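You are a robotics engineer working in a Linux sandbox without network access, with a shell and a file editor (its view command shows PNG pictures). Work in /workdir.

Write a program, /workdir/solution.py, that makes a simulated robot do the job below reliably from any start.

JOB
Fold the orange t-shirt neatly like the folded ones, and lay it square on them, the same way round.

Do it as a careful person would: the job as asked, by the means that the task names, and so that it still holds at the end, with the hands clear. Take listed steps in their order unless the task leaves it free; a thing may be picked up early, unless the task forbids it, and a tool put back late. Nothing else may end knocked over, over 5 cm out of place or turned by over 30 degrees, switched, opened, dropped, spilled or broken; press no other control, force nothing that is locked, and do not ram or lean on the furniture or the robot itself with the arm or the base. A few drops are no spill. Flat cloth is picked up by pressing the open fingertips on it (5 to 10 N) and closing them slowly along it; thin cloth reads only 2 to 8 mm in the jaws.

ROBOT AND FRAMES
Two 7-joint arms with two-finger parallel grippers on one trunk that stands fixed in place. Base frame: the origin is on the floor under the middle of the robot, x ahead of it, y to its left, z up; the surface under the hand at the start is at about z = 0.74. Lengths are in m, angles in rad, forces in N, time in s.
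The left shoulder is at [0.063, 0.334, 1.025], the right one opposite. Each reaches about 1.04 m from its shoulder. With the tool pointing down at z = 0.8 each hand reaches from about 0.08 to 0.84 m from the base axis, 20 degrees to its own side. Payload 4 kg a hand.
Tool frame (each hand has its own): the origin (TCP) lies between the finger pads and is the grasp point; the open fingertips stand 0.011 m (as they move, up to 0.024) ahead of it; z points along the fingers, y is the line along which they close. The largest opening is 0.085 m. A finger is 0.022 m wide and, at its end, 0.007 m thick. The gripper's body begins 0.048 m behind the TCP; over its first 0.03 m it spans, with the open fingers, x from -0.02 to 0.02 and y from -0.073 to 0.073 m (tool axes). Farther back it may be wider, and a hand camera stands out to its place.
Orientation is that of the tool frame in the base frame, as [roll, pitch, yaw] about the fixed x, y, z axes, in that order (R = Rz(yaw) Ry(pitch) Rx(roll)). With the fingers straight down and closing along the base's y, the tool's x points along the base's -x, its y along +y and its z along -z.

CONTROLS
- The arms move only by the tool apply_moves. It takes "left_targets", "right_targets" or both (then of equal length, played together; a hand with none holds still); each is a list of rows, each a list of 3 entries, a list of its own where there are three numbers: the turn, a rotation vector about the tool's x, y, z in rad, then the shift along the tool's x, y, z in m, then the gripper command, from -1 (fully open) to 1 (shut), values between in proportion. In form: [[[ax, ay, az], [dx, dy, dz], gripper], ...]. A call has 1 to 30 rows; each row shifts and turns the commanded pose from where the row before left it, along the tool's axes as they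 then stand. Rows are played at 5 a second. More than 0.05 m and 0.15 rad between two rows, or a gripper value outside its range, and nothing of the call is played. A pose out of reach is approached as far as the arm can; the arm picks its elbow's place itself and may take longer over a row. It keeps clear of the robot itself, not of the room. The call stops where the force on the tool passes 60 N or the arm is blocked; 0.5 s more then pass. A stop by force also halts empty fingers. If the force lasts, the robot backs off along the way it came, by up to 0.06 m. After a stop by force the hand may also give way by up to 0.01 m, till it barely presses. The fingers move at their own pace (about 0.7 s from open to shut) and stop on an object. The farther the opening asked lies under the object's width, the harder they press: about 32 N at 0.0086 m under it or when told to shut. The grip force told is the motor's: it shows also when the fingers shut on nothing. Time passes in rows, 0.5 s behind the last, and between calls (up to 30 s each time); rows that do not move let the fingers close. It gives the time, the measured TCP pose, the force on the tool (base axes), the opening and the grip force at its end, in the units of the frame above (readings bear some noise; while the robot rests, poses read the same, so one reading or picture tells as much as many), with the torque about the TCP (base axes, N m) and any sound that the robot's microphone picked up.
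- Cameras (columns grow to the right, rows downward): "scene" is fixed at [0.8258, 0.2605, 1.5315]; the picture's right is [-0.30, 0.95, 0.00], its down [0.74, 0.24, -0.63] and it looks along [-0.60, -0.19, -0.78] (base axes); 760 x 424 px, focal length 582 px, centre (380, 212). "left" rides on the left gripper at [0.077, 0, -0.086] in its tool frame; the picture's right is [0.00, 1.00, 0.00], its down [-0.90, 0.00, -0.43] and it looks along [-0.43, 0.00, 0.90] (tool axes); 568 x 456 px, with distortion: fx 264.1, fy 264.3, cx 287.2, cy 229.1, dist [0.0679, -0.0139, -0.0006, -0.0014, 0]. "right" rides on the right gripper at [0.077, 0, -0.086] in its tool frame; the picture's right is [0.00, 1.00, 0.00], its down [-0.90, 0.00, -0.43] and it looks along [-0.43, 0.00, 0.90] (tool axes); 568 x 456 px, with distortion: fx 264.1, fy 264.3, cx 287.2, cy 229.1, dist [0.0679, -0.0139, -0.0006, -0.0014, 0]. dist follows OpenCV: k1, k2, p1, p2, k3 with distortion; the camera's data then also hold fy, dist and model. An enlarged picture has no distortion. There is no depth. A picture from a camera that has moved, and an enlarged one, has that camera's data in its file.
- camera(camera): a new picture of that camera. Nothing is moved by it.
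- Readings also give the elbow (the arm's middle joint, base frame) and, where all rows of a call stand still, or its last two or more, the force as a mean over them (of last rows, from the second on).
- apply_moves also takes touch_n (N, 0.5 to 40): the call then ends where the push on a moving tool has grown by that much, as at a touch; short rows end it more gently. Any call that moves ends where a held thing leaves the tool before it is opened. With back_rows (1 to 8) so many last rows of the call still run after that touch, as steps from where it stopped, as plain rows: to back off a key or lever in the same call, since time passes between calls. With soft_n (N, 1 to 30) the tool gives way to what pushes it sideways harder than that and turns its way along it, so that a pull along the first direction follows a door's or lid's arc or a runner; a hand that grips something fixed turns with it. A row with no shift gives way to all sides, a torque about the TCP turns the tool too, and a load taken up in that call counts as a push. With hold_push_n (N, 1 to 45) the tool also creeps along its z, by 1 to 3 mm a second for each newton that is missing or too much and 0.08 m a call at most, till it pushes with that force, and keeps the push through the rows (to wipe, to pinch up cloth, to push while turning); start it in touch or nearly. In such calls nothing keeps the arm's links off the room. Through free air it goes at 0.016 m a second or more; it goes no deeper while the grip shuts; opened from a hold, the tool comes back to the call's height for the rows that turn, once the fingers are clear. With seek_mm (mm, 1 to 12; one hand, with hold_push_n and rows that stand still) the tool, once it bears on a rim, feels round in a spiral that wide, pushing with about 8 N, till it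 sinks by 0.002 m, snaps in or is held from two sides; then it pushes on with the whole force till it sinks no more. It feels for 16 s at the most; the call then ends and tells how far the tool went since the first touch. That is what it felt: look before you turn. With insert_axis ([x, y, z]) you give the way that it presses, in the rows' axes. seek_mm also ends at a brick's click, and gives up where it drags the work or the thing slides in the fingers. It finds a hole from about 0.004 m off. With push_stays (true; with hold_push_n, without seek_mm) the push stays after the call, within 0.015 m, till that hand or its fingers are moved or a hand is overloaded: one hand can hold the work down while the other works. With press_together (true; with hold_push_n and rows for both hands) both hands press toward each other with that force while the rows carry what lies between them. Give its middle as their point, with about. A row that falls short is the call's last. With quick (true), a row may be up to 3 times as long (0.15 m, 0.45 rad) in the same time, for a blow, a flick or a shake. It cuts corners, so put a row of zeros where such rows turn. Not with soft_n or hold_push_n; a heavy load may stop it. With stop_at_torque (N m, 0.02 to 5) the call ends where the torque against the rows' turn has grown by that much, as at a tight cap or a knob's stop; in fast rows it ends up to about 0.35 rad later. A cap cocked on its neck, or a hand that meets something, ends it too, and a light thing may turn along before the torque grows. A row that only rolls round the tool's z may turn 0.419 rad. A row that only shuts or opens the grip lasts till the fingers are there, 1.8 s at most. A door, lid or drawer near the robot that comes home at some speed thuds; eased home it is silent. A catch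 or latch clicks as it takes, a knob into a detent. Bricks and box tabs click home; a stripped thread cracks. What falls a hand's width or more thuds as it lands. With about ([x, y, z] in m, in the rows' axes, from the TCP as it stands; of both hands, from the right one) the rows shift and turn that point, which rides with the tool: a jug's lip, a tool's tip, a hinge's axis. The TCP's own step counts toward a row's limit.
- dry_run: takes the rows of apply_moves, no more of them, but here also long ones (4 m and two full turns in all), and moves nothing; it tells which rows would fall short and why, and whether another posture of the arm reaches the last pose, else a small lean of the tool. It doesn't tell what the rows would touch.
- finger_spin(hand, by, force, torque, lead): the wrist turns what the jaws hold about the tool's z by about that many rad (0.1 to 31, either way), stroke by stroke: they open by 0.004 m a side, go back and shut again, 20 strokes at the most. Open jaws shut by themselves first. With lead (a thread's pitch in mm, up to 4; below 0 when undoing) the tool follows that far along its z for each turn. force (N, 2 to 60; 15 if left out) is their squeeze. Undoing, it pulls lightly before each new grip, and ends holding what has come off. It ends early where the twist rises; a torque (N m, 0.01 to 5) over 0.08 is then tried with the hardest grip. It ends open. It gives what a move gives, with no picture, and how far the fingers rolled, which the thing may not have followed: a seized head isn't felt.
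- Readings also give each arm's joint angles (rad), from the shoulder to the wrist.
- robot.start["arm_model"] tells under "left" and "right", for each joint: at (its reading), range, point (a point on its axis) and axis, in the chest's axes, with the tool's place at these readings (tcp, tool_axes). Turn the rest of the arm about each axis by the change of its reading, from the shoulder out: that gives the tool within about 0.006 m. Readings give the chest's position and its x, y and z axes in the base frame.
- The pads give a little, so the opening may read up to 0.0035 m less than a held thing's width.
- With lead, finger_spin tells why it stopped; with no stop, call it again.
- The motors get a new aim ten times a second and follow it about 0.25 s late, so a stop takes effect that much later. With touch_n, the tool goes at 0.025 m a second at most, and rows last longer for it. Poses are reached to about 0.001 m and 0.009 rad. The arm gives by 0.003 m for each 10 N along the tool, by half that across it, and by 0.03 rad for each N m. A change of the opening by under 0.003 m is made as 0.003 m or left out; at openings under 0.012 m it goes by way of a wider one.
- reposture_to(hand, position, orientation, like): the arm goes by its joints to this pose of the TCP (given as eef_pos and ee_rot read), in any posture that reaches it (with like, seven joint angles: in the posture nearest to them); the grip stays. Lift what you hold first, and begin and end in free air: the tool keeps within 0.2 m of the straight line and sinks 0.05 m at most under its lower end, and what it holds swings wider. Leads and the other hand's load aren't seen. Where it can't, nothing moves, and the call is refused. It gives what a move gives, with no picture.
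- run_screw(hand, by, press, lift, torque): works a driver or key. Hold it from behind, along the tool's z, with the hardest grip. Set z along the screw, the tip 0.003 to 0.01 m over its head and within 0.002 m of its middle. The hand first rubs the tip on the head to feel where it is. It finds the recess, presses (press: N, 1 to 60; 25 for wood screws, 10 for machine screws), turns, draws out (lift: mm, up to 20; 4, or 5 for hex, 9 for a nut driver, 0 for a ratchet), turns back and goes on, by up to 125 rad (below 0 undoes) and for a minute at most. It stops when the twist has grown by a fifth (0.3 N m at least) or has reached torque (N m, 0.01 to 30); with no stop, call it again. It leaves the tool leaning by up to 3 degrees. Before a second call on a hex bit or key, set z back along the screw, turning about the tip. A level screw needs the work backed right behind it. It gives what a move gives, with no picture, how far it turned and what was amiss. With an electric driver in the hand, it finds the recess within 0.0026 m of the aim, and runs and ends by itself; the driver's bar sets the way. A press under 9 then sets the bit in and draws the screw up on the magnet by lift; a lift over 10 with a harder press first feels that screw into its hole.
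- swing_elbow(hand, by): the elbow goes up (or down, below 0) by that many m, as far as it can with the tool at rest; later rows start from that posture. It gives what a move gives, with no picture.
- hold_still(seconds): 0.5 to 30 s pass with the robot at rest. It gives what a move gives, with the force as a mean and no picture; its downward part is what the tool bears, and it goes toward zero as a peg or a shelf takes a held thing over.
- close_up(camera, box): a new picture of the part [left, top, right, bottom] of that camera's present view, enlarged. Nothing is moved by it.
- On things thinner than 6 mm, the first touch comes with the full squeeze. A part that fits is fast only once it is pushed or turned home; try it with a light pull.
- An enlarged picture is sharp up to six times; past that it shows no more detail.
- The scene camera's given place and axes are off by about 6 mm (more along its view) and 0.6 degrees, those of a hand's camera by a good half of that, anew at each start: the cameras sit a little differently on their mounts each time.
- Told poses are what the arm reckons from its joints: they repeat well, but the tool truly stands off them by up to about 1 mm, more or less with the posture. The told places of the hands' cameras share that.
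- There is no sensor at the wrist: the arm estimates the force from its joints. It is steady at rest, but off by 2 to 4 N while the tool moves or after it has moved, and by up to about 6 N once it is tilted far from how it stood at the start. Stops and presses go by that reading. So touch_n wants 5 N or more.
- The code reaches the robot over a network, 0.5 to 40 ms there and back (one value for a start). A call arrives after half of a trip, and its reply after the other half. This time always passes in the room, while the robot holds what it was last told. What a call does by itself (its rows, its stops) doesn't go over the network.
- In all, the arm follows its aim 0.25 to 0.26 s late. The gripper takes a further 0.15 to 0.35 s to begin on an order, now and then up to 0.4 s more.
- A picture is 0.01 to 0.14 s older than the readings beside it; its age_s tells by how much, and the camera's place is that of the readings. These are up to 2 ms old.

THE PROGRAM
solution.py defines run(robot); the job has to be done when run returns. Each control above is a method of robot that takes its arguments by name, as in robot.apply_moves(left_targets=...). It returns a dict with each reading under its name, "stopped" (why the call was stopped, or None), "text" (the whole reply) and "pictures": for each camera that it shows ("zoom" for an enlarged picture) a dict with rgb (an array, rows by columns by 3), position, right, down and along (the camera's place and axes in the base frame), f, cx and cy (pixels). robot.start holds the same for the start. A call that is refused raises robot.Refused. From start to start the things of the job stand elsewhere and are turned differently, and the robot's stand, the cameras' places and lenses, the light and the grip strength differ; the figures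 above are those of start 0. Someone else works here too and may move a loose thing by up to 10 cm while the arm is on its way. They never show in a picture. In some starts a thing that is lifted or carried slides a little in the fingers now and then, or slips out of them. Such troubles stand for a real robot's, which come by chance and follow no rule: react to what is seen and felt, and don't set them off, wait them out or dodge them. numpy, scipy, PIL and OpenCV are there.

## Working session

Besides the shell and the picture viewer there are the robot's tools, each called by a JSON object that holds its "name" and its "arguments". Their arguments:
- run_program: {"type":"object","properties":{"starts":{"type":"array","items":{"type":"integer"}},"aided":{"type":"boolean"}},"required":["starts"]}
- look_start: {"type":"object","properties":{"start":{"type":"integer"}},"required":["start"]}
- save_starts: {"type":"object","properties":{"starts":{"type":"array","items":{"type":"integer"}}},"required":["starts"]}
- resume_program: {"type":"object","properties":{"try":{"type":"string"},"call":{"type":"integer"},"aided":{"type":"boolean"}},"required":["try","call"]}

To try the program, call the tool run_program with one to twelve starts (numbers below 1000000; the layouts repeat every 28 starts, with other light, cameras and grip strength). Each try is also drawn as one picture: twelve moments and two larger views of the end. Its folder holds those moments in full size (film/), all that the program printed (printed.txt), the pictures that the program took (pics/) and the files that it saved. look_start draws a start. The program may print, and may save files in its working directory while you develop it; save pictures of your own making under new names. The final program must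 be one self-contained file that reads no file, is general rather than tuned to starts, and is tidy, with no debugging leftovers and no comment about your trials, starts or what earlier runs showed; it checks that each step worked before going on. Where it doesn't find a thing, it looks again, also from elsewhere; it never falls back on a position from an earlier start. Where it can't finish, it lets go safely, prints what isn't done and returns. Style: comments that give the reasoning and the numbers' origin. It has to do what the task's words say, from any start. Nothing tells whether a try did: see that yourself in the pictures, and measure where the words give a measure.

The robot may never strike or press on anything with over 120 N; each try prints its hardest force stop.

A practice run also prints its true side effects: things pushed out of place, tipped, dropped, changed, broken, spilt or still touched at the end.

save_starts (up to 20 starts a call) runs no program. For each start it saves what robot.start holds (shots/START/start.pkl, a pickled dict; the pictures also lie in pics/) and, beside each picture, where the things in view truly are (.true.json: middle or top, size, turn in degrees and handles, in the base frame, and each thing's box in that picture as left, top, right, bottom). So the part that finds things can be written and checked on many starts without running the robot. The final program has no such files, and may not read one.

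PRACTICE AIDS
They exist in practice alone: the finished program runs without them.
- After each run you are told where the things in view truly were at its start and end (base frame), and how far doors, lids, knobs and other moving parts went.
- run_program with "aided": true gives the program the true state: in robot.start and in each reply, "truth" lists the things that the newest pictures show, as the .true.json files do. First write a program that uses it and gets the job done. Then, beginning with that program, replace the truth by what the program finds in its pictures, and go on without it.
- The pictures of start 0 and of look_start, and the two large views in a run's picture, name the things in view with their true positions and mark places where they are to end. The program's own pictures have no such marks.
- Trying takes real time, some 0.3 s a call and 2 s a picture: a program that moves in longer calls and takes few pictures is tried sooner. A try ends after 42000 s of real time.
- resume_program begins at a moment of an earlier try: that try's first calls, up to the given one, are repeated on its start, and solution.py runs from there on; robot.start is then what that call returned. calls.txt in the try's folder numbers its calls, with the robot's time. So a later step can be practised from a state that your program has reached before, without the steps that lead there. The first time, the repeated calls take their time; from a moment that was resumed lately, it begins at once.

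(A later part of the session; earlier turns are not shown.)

View /workdir/v/p.jpg

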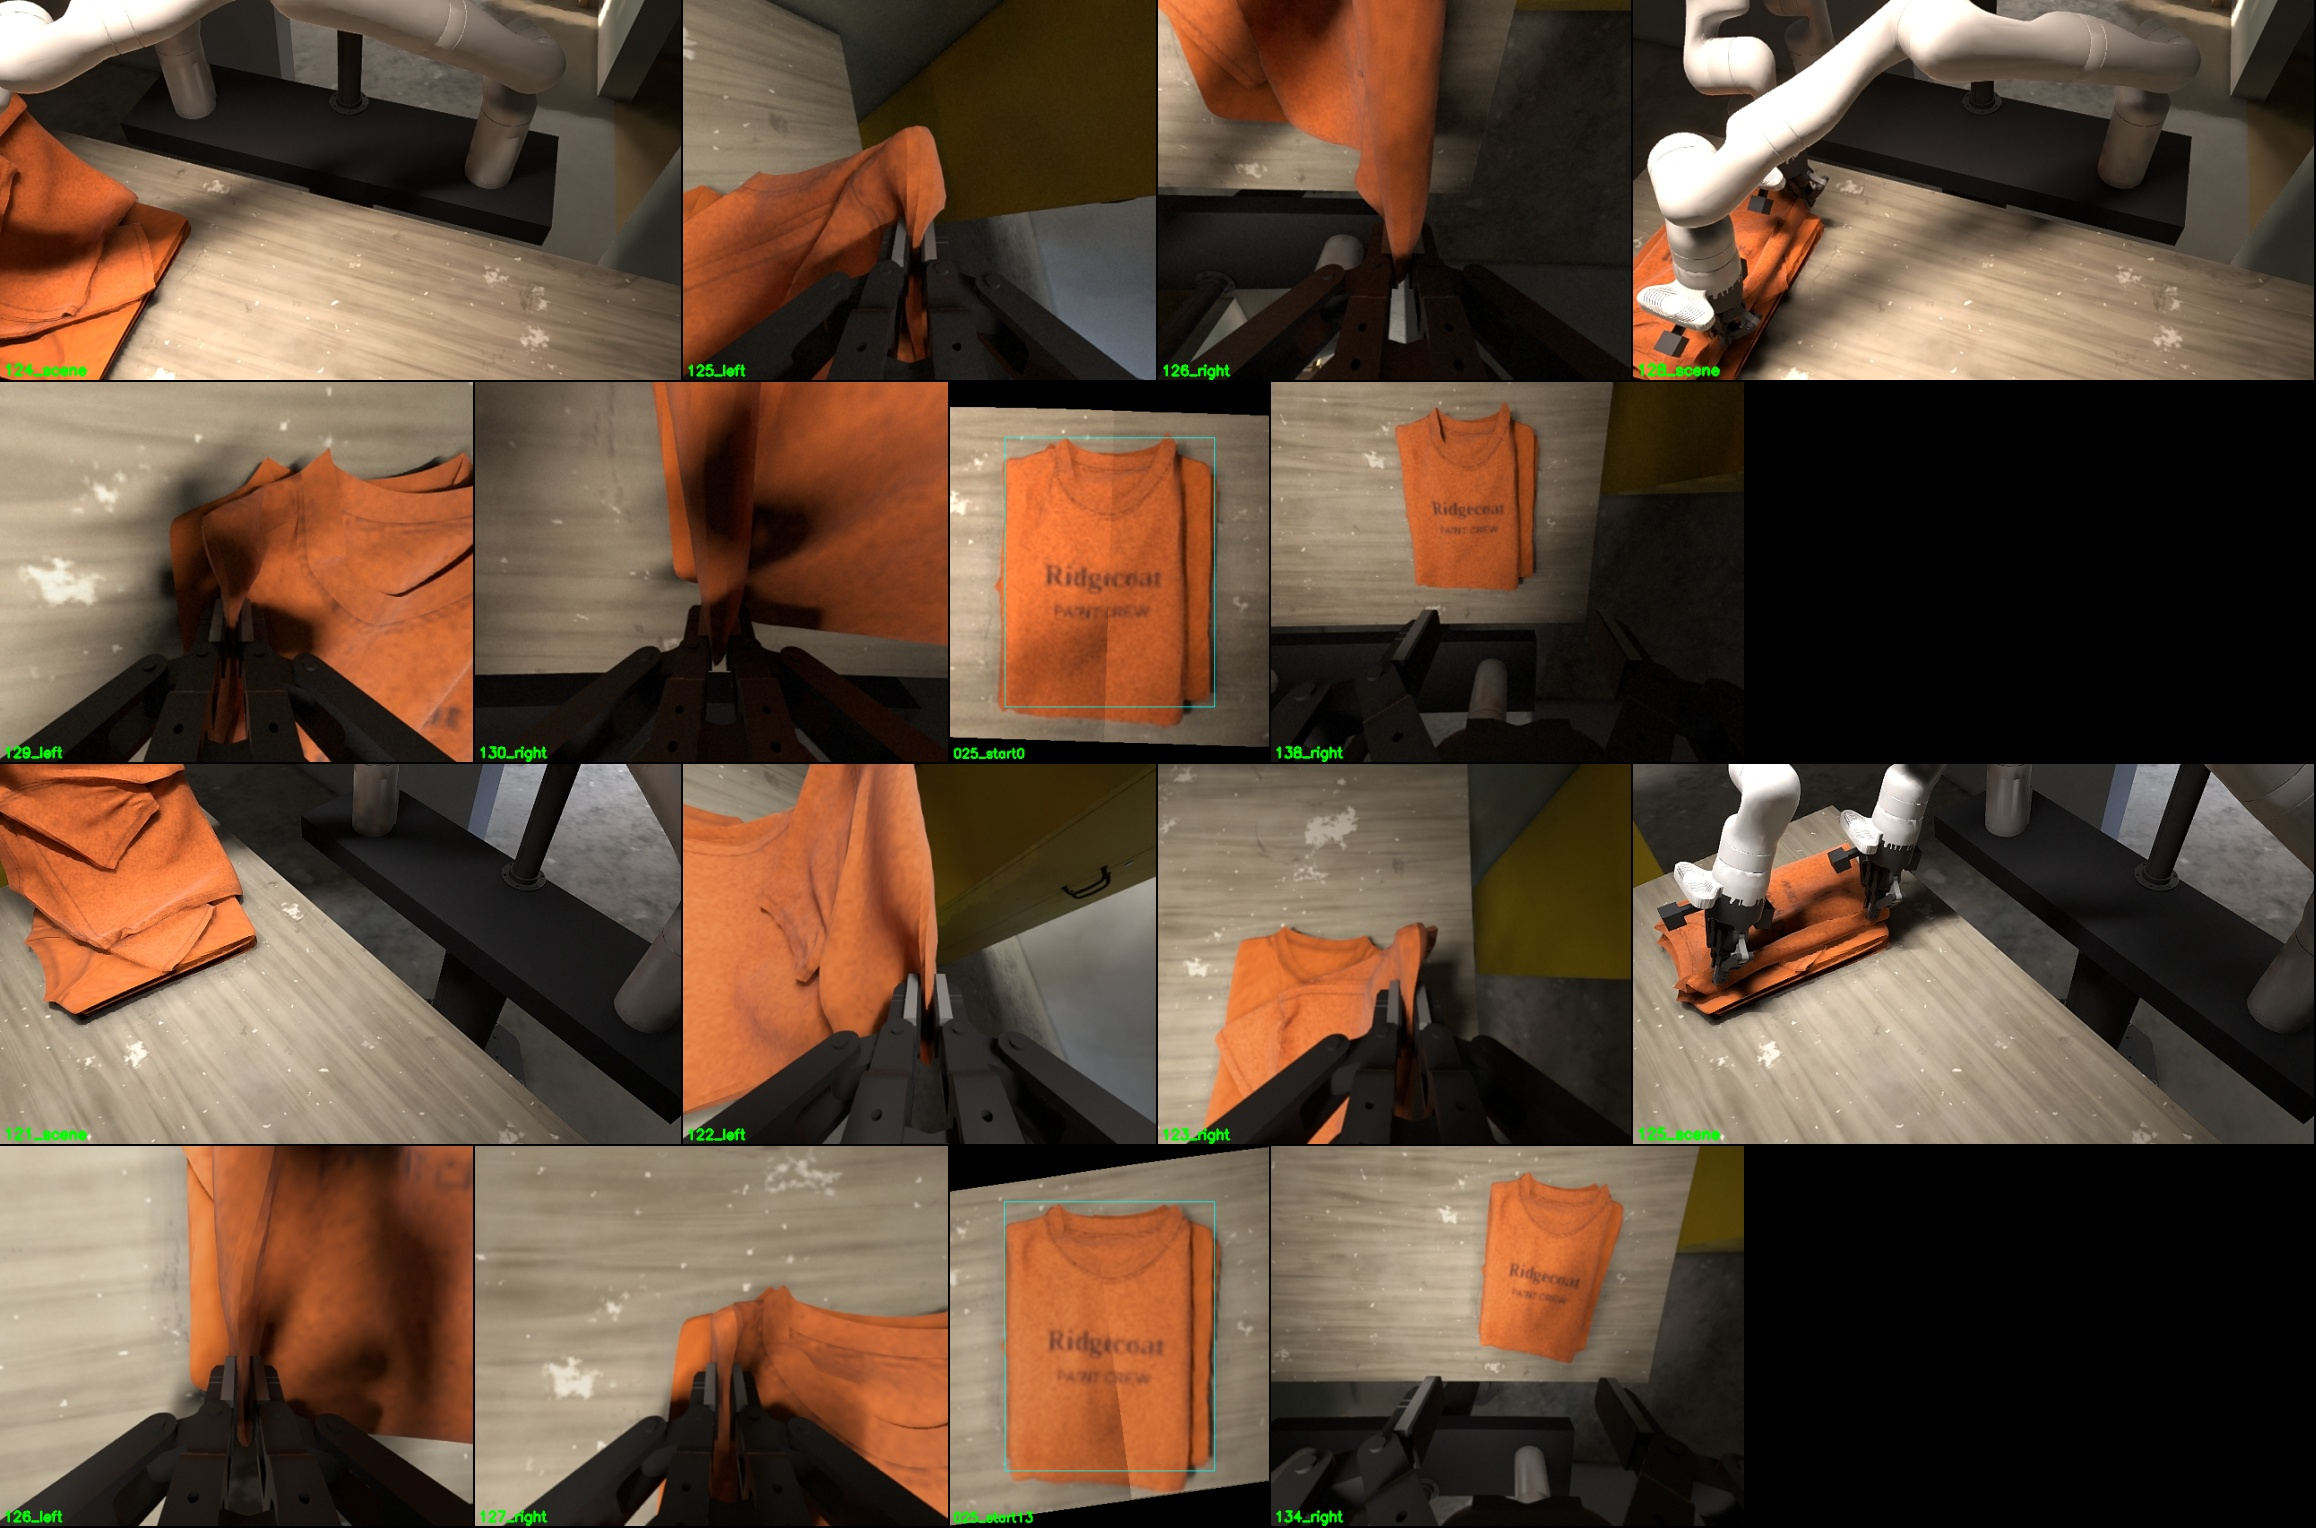

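```bash
cd /workdir/dev; wc -l src/*; cat src/a_head.py src/b_arms.py
```

```text
   64 src/a_head.py
  210 src/b_arms.py
  219 src/c_see.py
  386 src/d_job.py
  879 total
"""Fold the orange t-shirt like those on the pile and lay it on them.

The cloth is too soft to be flipped over by an edge, and a pinch takes only its top sheets,
so every step lets gravity do the shaping:
 1. Hang the heap by its two outermost tips, the sleeves, and lay it out to bare the hem.
 2. Hang it by the hem corners and lay it flat, print up, collar away from the robot.
 3. On each side lift the fold line, so that the flap hangs, and lay the shirt back over it.
 4. Lift the strip where it is to fold across, and lay both halves together on the pile.
All places come from the hand cameras, whose pictures are projected onto the table's plane.
Lengths are in m; angles in degrees, except in the rows sent to the robot.
"""
import cv2
import numpy as np
from scipy import ndimage
from scipy.spatial.transform import Rotation

HANDS = ("left", "right")
SIDE = {"left": 1, "right": -1}
UP = np.array([0.0, 0.0, 1.0])

# From the robot's description.
TABLE = 0.74
FULL_OPENING = 0.085
TIP_AHEAD, TIP_HALF_WIDTH = 0.024, 0.011            # the shut fingertips, from the TCP
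CAMERA_PLACE = np.array([0.077, 0.0, -0.086])       # tool frame
CAMERA_TILT = 25.5                                  # its view is turned so far from the fingers
SHOULDER = {"left": np.array([0.063, 0.334, 1.025]), "right": np.array([0.063, -0.334, 1.025])}
POST = np.array([-0.04, 0.0])                       # the trunk's upright, as the scene camera shows it
UPPER_ARM, FOREARM, WRIST_TO_TCP = 0.421, 0.314, 0.311      # distances in its arm model
# Corners of the gripper's body and of a 9 cm wide camera housing, in the tool frame.
HAND_CORNERS = np.array([[x, side * y, z] for side in (-1, 1) for x, y, z in
                         ((0.02, 0.073, -0.048), (-0.02, 0.073, -0.048), (0.095, 0.045, -0.07))])


class Trouble(Exception):
    """A step did not work; the text says what was seen or felt."""


def unit(vector):
    return np.asarray(vector, float) / np.linalg.norm(vector)


def direction(azimuth):
    return np.array([np.cos(np.radians(azimuth)), np.sin(np.radians(azimuth))])


def azimuth_of(vector):
    return float(np.degrees(np.arctan2(vector[1], vector[0])))


class Frame:
    """Axes on the table: `ahead` points the way of the collar, `left` across it."""

    def __init__(self, origin, heading):
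        self.origin, self.heading = np.asarray(origin, float), float(heading)
        self.ahead, self.left = direction(heading), direction(heading + 90)

    def point(self, ahead, left):
        return self.origin + np.multiply.outer(ahead, self.ahead) + np.multiply.outer(left, self.left)

    def local(self, points):
        offset = np.asarray(points) - self.origin
        return offset @ self.ahead, offset @ self.left


# ---------------------------------------------------------------- poses that the arms can reach

def tilt(lean, toward):
    """The turn that swings downward fingers by `lean` toward an azimuth."""
    return Rotation.from_rotvec([*direction(toward - 90) * lean, 0], degrees=True).as_matrix()


def spin(angle):
    return Rotation.from_euler("z", angle, degrees=True).as_matrix()


def tool(yaw, lean=0.0):
    """Fingers down, camera on the side of azimuth `yaw`; they close across that azimuth.
    A lean toward the camera's side keeps both fingertips level."""
    down = Rotation.from_euler("xyz", [180, 0, yaw], degrees=True).as_matrix()
    return tilt(lean, yaw) @ down


def bearing(hand, point):
    return azimuth_of(np.asarray(point)[:2] - SHOULDER[hand][:2])


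def tip_pose(xy, z, turn):
    """The TCP pose that puts the lowest corner of the fingertips at (xy, z)."""
    tip = TIP_AHEAD * turn[:, 2] - TIP_HALF_WIDTH * np.clip(turn[2, 0] / 0.25, -1, 1) * turn[:, 0]
    lowest = TIP_AHEAD * turn[2, 2] - TIP_HALF_WIDTH * abs(turn[2, 0])
    return np.array([xy[0] - tip[0], xy[1] - tip[1], z - lowest]), turn


def arm_joints(hand, position, turn):
    """Shoulder, elbow and wrist at a TCP pose, with the elbow up."""
    shoulder, wrist = SHOULDER[hand], position - WRIST_TO_TCP * turn[:, 2]
    span, along = np.linalg.norm(wrist - shoulder), unit(wrist - shoulder)
    cosine = min(1.0, (UPPER_ARM ** 2 + span ** 2 - FOREARM ** 2) / (2 * UPPER_ARM * span))
    raised = np.sqrt(1 - cosine ** 2) * unit(UP - along[2] * along + 1e-9)
    return shoulder, shoulder + UPPER_ARM * (cosine * along + raised), wrist


def arm_points(hand, position, turn):
    """Points along an arm, from the foot of its column to the gripper's body."""
    chain = np.array([SHOULDER[hand] - 0.25 * UP, *arm_joints(hand, position, turn), position - 0.1 * turn[:, 2]])
    return np.linspace(chain[:-1], chain[1:], 8).reshape(-1, 3)


def strain(hand, position, turn, other=None):
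    """How far a pose lies outside the arm's easy range; 0 inside it. The wrist can be 0.245 to
    0.735 from the shoulder and bend by 2.04 rad; near those limits rows fall short.
    Links are 0.09 thick, so their axes keep 0.15 from the post and from `other`, the other arm's points."""
    shoulder, elbow, wrist = arm_joints(hand, position, turn)
    span = np.linalg.norm(wrist - shoulder)
    bend = np.arccos(np.clip(unit(wrist - elbow) @ turn[:, 2], -1, 1))
    points = arm_points(hand, position, turn)
    gap = np.linalg.norm(points[:, :2] - POST, axis=1).min()
    if other is not None:
        gap = min(gap, np.linalg.norm(points[:, None] - other, axis=2).min())
    return max(0.0, span - 0.705, 0.28 - span, 0.2 * (bend - 1.85), 0.15 - gap)


def carry_pose(hand, xy, z, turn, floor=TABLE, other=None):
    """Fingertips at (xy, z), leaning from `turn` no more than the reach asks for, and raised
    where the leaning body or camera would come within 10 mm of the floor."""
    toward = np.clip(bearing(hand, xy), -70, 70)
    best = None
    for lean in sorted(range(-30, 91, 2), key=abs):
        position, leaning = tip_pose(xy, z, tilt(lean, toward) @ turn)
        position[2] = max(position[2], floor + 0.01 - (HAND_CORNERS @ leaning[2]).min())
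        excess = strain(hand, position, leaning, other)
        if best is None or excess < best[0]:
            best = excess, position, leaning
        if excess == 0:
            break
    return best[1:]


def hover_pose(hand, xy, z, turn, other=None):
    """Fingertips at height z over xy, or drawn back toward the shoulder till the arm is at ease."""
    poses = [tip_pose(xy - back * direction(bearing(hand, xy)), z, turn) for back in np.arange(0, 0.3, 0.02)]
    return min(poses, key=lambda pose: strain(hand, *pose, other))


class Grasp:
    """How a hand pinches at a place: with the yaw asked for, or as near it as the reach allows.
    `stations` are where it must reach so turned: (shift, height, the other arm's points there)."""

    def __init__(self, hand, xy, yaw, z=TABLE, stations=((0, 0.03, None),)):
        self.xy, self.z = np.asarray(xy, float), z
        # Leaning back by more than 18 degrees brings the camera down to the table. Half a turn
        # closes the same way, so it costs little; the last joint allows 150 degrees each way.
        options = sorted((((change + 90) % 180 - 90) ** 2 + 0.1 * change ** 2 + 0.5 * lean ** 2, change, lean)
                         for change in range(-180, 180, 6) for lean in range(-18, 61, 3)
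                         if abs(yaw + change - bearing(hand, xy)) < 150)
        self.excess = np.inf
        for awkward, change, lean in options:
            turn = tool(yaw + change, lean)
            excess = max(strain(hand, *tip_pose(xy + shift, z + height, turn), other) for shift, height, other in stations)
            if excess < self.excess:
                self.excess, self.yaw, self.lean, self.turn = excess, yaw + change, lean, turn
                self.cost = excess + 2e-5 * awkward
            if excess == 0:
                break

    def pose(self, height, shift=0.0):
        """`height` over the place, and `shift` along the fingers' width."""
        return tip_pose(self.xy + shift * direction(self.yaw), self.z + height, self.turn)


def view_pose(hand, target):
    """A pose whose camera looks at `target` from 0.56 over the table, as steeply as the reach allows.
    The middle of the picture's clear part lies 16.5 degrees above the camera's axis."""
    above, easy = np.array([*target, TABLE + 0.56]), SHOULDER[hand] + [0.35, 0, 0.2]
    for share in np.linspace(0, 1, 21):
        eye = above + share * (easy - above)
        turn = tool(0, CAMERA_TILT - 16.5 + np.degrees(np.arctan2(target[0] - eye[0], eye[2] - TABLE)))
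        if strain(hand, eye - turn @ CAMERA_PLACE, turn) == 0:
            break
    return eye - turn @ CAMERA_PLACE, turn


# ---------------------------------------------------------------- moving

class Arms:
    """Plays paths given in the base frame. A stop on a path maps each moving hand to
    (position, turn) or (position, turn, opening)."""

    ROW_SHIFT, ROW_TURN = 0.045, 0.135      # a tenth under what a row may do

    def __init__(self, robot):
        self.robot, self.reading = robot, robot.start
        self.aim = {hand: (*self.measured(hand), FULL_OPENING) for hand in HANDS}

    def measured(self, hand):
        return (np.array(self.reading[hand + "_eef_pos"], float),
                Rotation.from_euler("xyz", self.reading[hand + "_ee_rot"]).as_matrix())

    def miss(self, stop):
        """The largest distance of a hand from a stop, a radian counting as 0.15 m."""
        gaps = []
        for hand, pose in stop.items():
            position, turn = self.measured(hand)
            gaps += [np.linalg.norm(pose[0] - position), 0.15 * Rotation.from_matrix(turn.T @ pose[1]).magnitude()]
        return max(gaps)

    def holds(self, hand):
        """Shut on nothing the jaws read 0; one sheet of this cloth reads about 2 mm."""
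        return self.aim[hand][2] == 0 and self.reading[hand + "_gripper_width"] > 0.0008

    def track(self, stops, step):
        """The stops with as many poses between them as the rows' limits need."""
        last = {hand: self.aim[hand] for hand in stops[0]}
        poses = []
        for stop in stops:
            goal = {hand: (*stop[hand], last[hand][2])[:3] for hand in last}
            turns = {hand: Rotation.from_matrix(last[hand][1].T @ goal[hand][1]).as_rotvec() for hand in last}
            count = int(max(max(np.linalg.norm(goal[hand][0] - last[hand][0]) / step,
                                np.linalg.norm(turns[hand]) / self.ROW_TURN) for hand in last)) + 1
            for share in np.arange(1, count + 1) / count:
                poses.append({hand: ((1 - share) * position + share * goal[hand][0],
                                     turn @ Rotation.from_rotvec(share * turns[hand]).as_matrix(),
                                     (1 - share) * opening + share * goal[hand][2])
                              for hand, (position, turn, opening) in last.items()})
            last = goal
        return poses

    def go(self, *stops, step=ROW_SHIFT):
        poses, shortfalls = self.track(stops, step), 0
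        while poses:
            part, poses = poses[:30], poses[30:]
            targets = {}
            for hand in part[0]:
                rows = targets[hand + "_targets"] = []
                for pose in part:
                    (position, turn, _), (goal, goal_turn, opening) = self.aim[hand], pose[hand]
                    rows.append([Rotation.from_matrix(turn.T @ goal_turn).as_rotvec().tolist(),
                                 (turn.T @ (goal - position)).tolist(),
                                 float(np.clip(1 - 2 * opening / FULL_OPENING, -1, 1))])
                    self.aim[hand] = pose[hand]
            self.reading = self.robot.apply_moves(**targets, quick=step > self.ROW_SHIFT)
            if self.reading["stopped"] or self.miss(part[-1]) > 0.012:
                # The call ended early: find the row, and take the path up again behind it.
                row = int(np.argmin([self.miss(pose) for pose in part]))
                for hand in part[0]:
                    self.aim[hand] = (*self.measured(hand), part[row][hand][2])
                shortfalls += 1
                if self.reading["stopped"] or shortfalls > 5:
                    raise Trouble(self.reading["stopped"] or "the arms cannot follow the path")
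                rest = (part + poses)[row + 2:]
                poses = self.track(rest, step) if rest else []

    def travel(self, hand, position, turn, opening=FULL_OPENING):
        """Take an empty hand through free air. Rows let the elbow and wrist wind up over time,
        so an arm that has left its plain posture, or has far to turn, goes by its joints."""
        joints = np.abs(self.reading[hand + "_joint angles"])
        swing = Rotation.from_matrix(self.aim[hand][1].T @ turn).magnitude()
        if joints[2] > 0.7 or joints[4] > 1.2 or swing > 2.2:
            toward = bearing(hand, position)
            first, last = -SIDE[hand] * np.radians([toward, (azimuth_of(turn[:, 0]) - toward + 180) % 360 - 180])
            try:
                self.reading = self.robot.reposture_to(
                    hand=hand, position=position.tolist(),
                    orientation=Rotation.from_matrix(turn).as_euler("xyz").tolist(),
                    like=[first, 0.4, 0.0, 1.4, 0.0, 1.3, last])
                self.aim[hand] = (*self.measured(hand), self.aim[hand][2])
            except self.robot.Refused:
                pass                    # the rows below take it there
        self.go({hand: (position, turn, opening)})

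    def picture(self, hand):
        return self.robot.camera(camera=hand)["pictures"][hand]
```

```bash
cd /workdir/dev; cat src/c_see.py
```

```text
# ---------------------------------------------------------------- the table from above

CELL = 0.002                                        # about one pixel from 0.55 m
GRID = np.stack(np.meshgrid(np.arange(0.10, 1.30, CELL), np.arange(-0.80, 1.00, CELL), indexing="ij"), -1)
CLOTH = TABLE + 0.003                               # the height of flat cloth's outline


def project(picture, xy, z):
    """The pixels at which a hand camera shows the points (xy, z), and how finely it shows them:
    0 outside the picture and in its lower part, where the fingers are."""
    offset = np.concatenate([xy, np.full_like(xy[..., :1], z)], -1) - np.asarray(picture["position"])
    depth = np.maximum(offset @ np.asarray(picture["along"]), 1e-3)
    x, y = (np.clip(offset @ np.asarray(picture[axis]) / depth, -1.3, 1.3) for axis in ("right", "down"))
    k1, k2, p1, p2, k3 = picture.get("dist", np.zeros(5))
    r2 = x * x + y * y
    radial = 1 + r2 * (k1 + r2 * (k2 + r2 * k3))
    # OpenCV counts from the middle of the first pixel, the camera's data from its corner.
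    u = picture["f"] * (x * radial + 2 * p1 * x * y + p2 * (r2 + 2 * x * x)) + picture["cx"] - 0.5
    v = picture.get("fy", picture["f"]) * (y * radial + p1 * (r2 + 2 * y * y) + 2 * p2 * x * y) + picture["cy"] - 0.5
    rows, columns = picture["rgb"].shape[:2]
    clear = (y < 0.12) & (u > 2) & (u < columns - 3) & (v > 2) & (v < rows - 3)
    return u.astype(np.float32), v.astype(np.float32), clear / (offset * offset).sum(-1)


def shades(picture):
    """Per pixel: orangeness, which is 0 half-way between table and cloth, and log brightness.
    log(red / green) hardly changes with light and shadow: about 0.1 on the wood, 0.65 on the cloth.
    On the cloth log(green / blue) is about as large; yellow and brown things have four times that."""
    rgb = cv2.GaussianBlur(picture["rgb"].astype(np.float32), (0, 0), 0.8) + 4
    redness = np.log(rgb[..., 0] / rgb[..., 1])
    redness[np.log(rgb[..., 1] / rgb[..., 2]) > np.maximum(2.2 * redness, 0.6)] = 0.1
    lit = redness[rgb[..., 0] > 60]
    wood, cloth = np.median(np.append(lit[lit < 0.38], 0.1)), np.median(np.append(lit[lit >= 0.38], 0.65))
    return np.dstack([redness - (wood + cloth) / 2, np.log(rgb.mean(-1))]).astype(np.float32)


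def polygon_mask(points):
    mask = np.zeros(GRID.shape[:2], np.uint8)
    cells = np.round((np.asarray(points) - GRID[0, 0]) / CELL).astype(np.int32)
    cv2.fillConvexPoly(mask, cv2.convexHull(cells[:, ::-1].copy()), 1)
    return mask > 0


def sample(image, points):
    """A map's values at points on the table."""
    cells = (np.asarray(points) - GRID[0, 0]) / CELL
    return ndimage.map_coordinates(image.astype(np.float32), np.moveaxis(cells, -1, 0), order=1)


class TopView:
    """Pictures put together on the plane at height z. With a pile given, it and what it hides
    count as unseen, since it has the shirt's colour."""

    def __init__(self, pictures, z=CLOTH, pile=None):
        finest = np.zeros(GRID.shape[:2])
        values = np.zeros((*finest.shape, 2), np.float32)
        for picture in pictures:
            u, v, fineness = project(picture, GRID, z)
            if pile:
                fineness[polygon_mask(pile.silhouette(np.asarray(picture["position"]), z))] = 0
            finer = fineness > finest
            values[finer] = cv2.remap(shades(picture), u, v, cv2.INTER_LINEAR)[finer]
            finest[finer] = fineness[finer]
        self.seen, self.brightness = finest > 0, values[..., 1]
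        # Closing bridges the dark creases, opening drops specks of noise.
        orange = (self.seen & (values[..., 0] > 0)).astype(np.uint8)
        orange = cv2.morphologyEx(orange, cv2.MORPH_CLOSE, np.ones((3, 3), np.uint8))
        self.orange = ndimage.binary_fill_holes(cv2.morphologyEx(orange, cv2.MORPH_OPEN, np.ones((3, 3), np.uint8)))

    def patches(self):
        """The masks of the orange things of 0.02 m2 or more (a fifth of a folded shirt), largest first."""
        labels, count = ndimage.label(self.orange)
        areas = np.bincount(labels.ravel(), minlength=count + 1) * CELL ** 2
        return [labels == label for label in np.argsort(-areas) if label and areas[label] > 0.02]

    def cut_off(self, mask):
        """How much of a patch's outline, in m, borders on what was not seen."""
        return CELL * np.count_nonzero(ndimage.binary_dilation(mask) & ~self.seen)

    def edge(self, mask, points, way):
        """How far from each point a patch ends along `way`; nan where that end was not seen."""
        steps = np.arange(-0.9, 0.9, CELL / 2)
        inside = sample(mask, points[:, None] + steps[:, None] * way) > 0.5
        ends = steps[len(steps) - 1 - np.argmax(inside[:, ::-1], 1)] + CELL / 4
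        visible = sample(self.seen, points + (ends[:, None] + 0.005) * way) > 0.99
        return np.where(inside.any(1) & visible, ends, np.nan)


def contour_of(mask):
    """A patch's outline as cells (column, row)."""
    return max(cv2.findContours(mask.astype(np.uint8), cv2.RETR_EXTERNAL, cv2.CHAIN_APPROX_NONE)[0], key=len)


def places(cells):
    return np.asarray(cells, float).reshape(-1, 2)[:, ::-1] * CELL + GRID[0, 0]


def box_of(mask):
    """The smallest rectangle round a patch: its frame (along the longer side, facing away from
    the robot), its length and width, and the share of it that the patch fills."""
    corners = places(cv2.boxPoints(cv2.minAreaRect(contour_of(mask))))
    short, long = sorted((corners[1] - corners[0], corners[2] - corners[1]), key=np.linalg.norm)
    length, width = np.linalg.norm(long), np.linalg.norm(short)
    frame = Frame(corners.mean(0), (azimuth_of(long) + 90) % 180 - 90)
    return frame, length, width, mask.sum() * CELL ** 2 / (length * width)


def find_collar(mask, heading):
    """The middle of the line between the collar's two tips, or None. The neckline makes a bay
    in the outline, about 0.14 wide and 0.02 deep, that opens toward `heading`."""
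    outline = contour_of(mask)
    hull = np.sort(cv2.convexHull(outline, returnPoints=False).ravel())
    outline, centre = places(outline), GRID[mask].mean(0)
    best, collar = 0.0005, None         # m2; a third of the bay's area
    for first, last in zip(hull, np.append(hull[1:], hull[0] + len(outline))):
        shore = outline[np.arange(first, last + 1) % len(outline)]
        width = np.linalg.norm(shore[-1] - shore[0])
        if not 0.08 < width < 0.20:
            continue
        along = (shore[-1] - shore[0]) / width
        outward = np.array([along[1], -along[0]])
        outward *= np.sign(outward @ (shore[0] - centre))
        offset, depth = (shore - shore[0]) @ along, (shore[0] - shore) @ outward
        areas = depth * np.gradient(offset)
        if outward @ direction(heading) > 0.9 and areas.sum() > best:
            best, collar = areas.sum(), shore[0] + along * (areas @ offset) / areas.sum()
    return collar


def find_table(pictures, things):
    """The x of the table's near and far edge: the first clear steps in brightness or colour
    before and behind the things on it. Grain and shadows stay under 0.15, the edges are over 0.5."""
    (near, right), (far, left) = things.min(0), things.max(0)
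    band, x = GRID[:, (GRID[0, :, 1] > right - 0.05) & (GRID[0, :, 1] < left + 0.15)], GRID[:, 0, 0]
    changes = []
    for picture in pictures:
        u, v, fineness = project(picture, band, TABLE)
        values = cv2.remap(shades(picture), u, v, cv2.INTER_LINEAR)
        bare = ndimage.binary_erosion((fineness > 0) & (values[..., 0] < 0), iterations=4)
        changes.append(np.ma.array(np.roll(values, -3, 0) - np.roll(values, 3, 0), mask=np.dstack([~bare] * 2)))
    changes = np.ma.concatenate(changes, 1)
    seen = changes[..., 0].count(1) >= 40
    step = seen * np.linalg.norm(np.ma.median(changes, 1).filled(0) * [4, 1], axis=1)
    edges = x[(step > 0.28) & (step == ndimage.maximum_filter1d(step, 9))]
    before, behind = edges[(edges < near + 0.005) & (edges > near - 0.15)], edges[edges > far + 0.1]
    return (before[-1] if len(before) else near), (behind[0] if len(behind) else x[seen][-1])


class Pile(Frame):
    """The folded shirts: a frame at their middle, their size and the height of their top."""

    def __init__(self, origin, heading, length, width, top):
        super().__init__(origin, heading)
        self.length, self.width, self.top = length, width, top

    def corners(self, margin=0.0):
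        return self.point(np.array([1, 1, -1, -1]) * (self.length / 2 + margin),
                          np.array([1, -1, -1, 1]) * (self.width / 2 + margin))

    def covers(self, xy, margin):
        ahead, left = self.local(xy)
        return abs(ahead) < self.length / 2 + margin and abs(left) < self.width / 2 + margin

    def silhouette(self, eye, z):
        """Points round what the pile covers of the plane at height z, seen from `eye`."""
        corners = self.corners(0.015)
        return np.vstack([corners, eye[:2] + (corners - eye[:2]) * (eye[2] - z) / (eye[2] - self.top)])


def height_of(pictures, frame):
    """The height at which two pictures of one camera agree best on the print and the collar."""
    patch = frame.point(*np.meshgrid(np.arange(-0.12, 0.16, CELL), np.arange(-0.10, 0.10, CELL), indexing="ij"))
    images = [shades(picture)[..., 1].copy() for picture in pictures]
    heights, scores = np.arange(TABLE + 0.005, TABLE + 0.12, 0.001), []
    for z in heights:
        views = [cv2.remap(image, *project(picture, patch, z)[:2], cv2.INTER_LINEAR) for picture, image in zip(pictures, images)]
        # The hand's shadow moves with it, so only fine detail counts.
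        details = [(view - cv2.GaussianBlur(view, (0, 0), 4)).ravel() for view in views]
        scores.append(np.corrcoef(details)[0, 1])
    return float(heights[np.argmax(scores)])


def measure_pile(pictures, rough):
    """The pile in two pictures from above it, or None where they don't show all of it."""
    top = height_of(pictures, rough)
    view = TopView(pictures, top)
    masks = [mask for mask in view.patches() if sample(mask, rough.origin[None])[0] > 0.5]
    if not masks or view.cut_off(masks[0]) > 0.02:
        return None
    frame, _, _, filled = box_of(masks[0])
    if filled < 0.85:
        return None
    for heading in (frame.heading, frame.heading + 180):
        collar = find_collar(masks[0], heading)
        if collar is not None:
            frame = Frame(frame.origin, heading)
            along, across = frame.point(np.linspace(-0.12, 0.10, 23), 0), frame.point(0, np.linspace(-0.1, 0.1, 21))
            left, right = (np.nanmedian(view.edge(masks[0], along, way)) for way in (frame.left, -frame.left))
            front, back = frame.local(collar)[0], np.nanmedian(view.edge(masks[0], across, -frame.ahead))
            return Pile(frame.point((front - back) / 2, (left - right) / 2), heading, front + back, left + right, top)
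    return None


def outermost(mask, way, inset):
    """The place farthest along `way` that is at least `inset` inside a patch."""
    inner = GRID[ndimage.distance_transform_edt(mask) * CELL >= inset]
    return inner[np.argmax(inner @ way)]


def straight_line(positions, values):
    """(slope, offset) of a line through the values that were seen, deaf to a few strays; or None."""
    positions, values = positions[np.isfinite(values)], values[np.isfinite(values)]
    if len(values) < 6:
        return None
    first, second = np.triu_indices(len(values), 1)
    slope = np.median((values[second] - values[first]) / (positions[second] - positions[first]))
    return slope, np.median(values - slope * positions)
```

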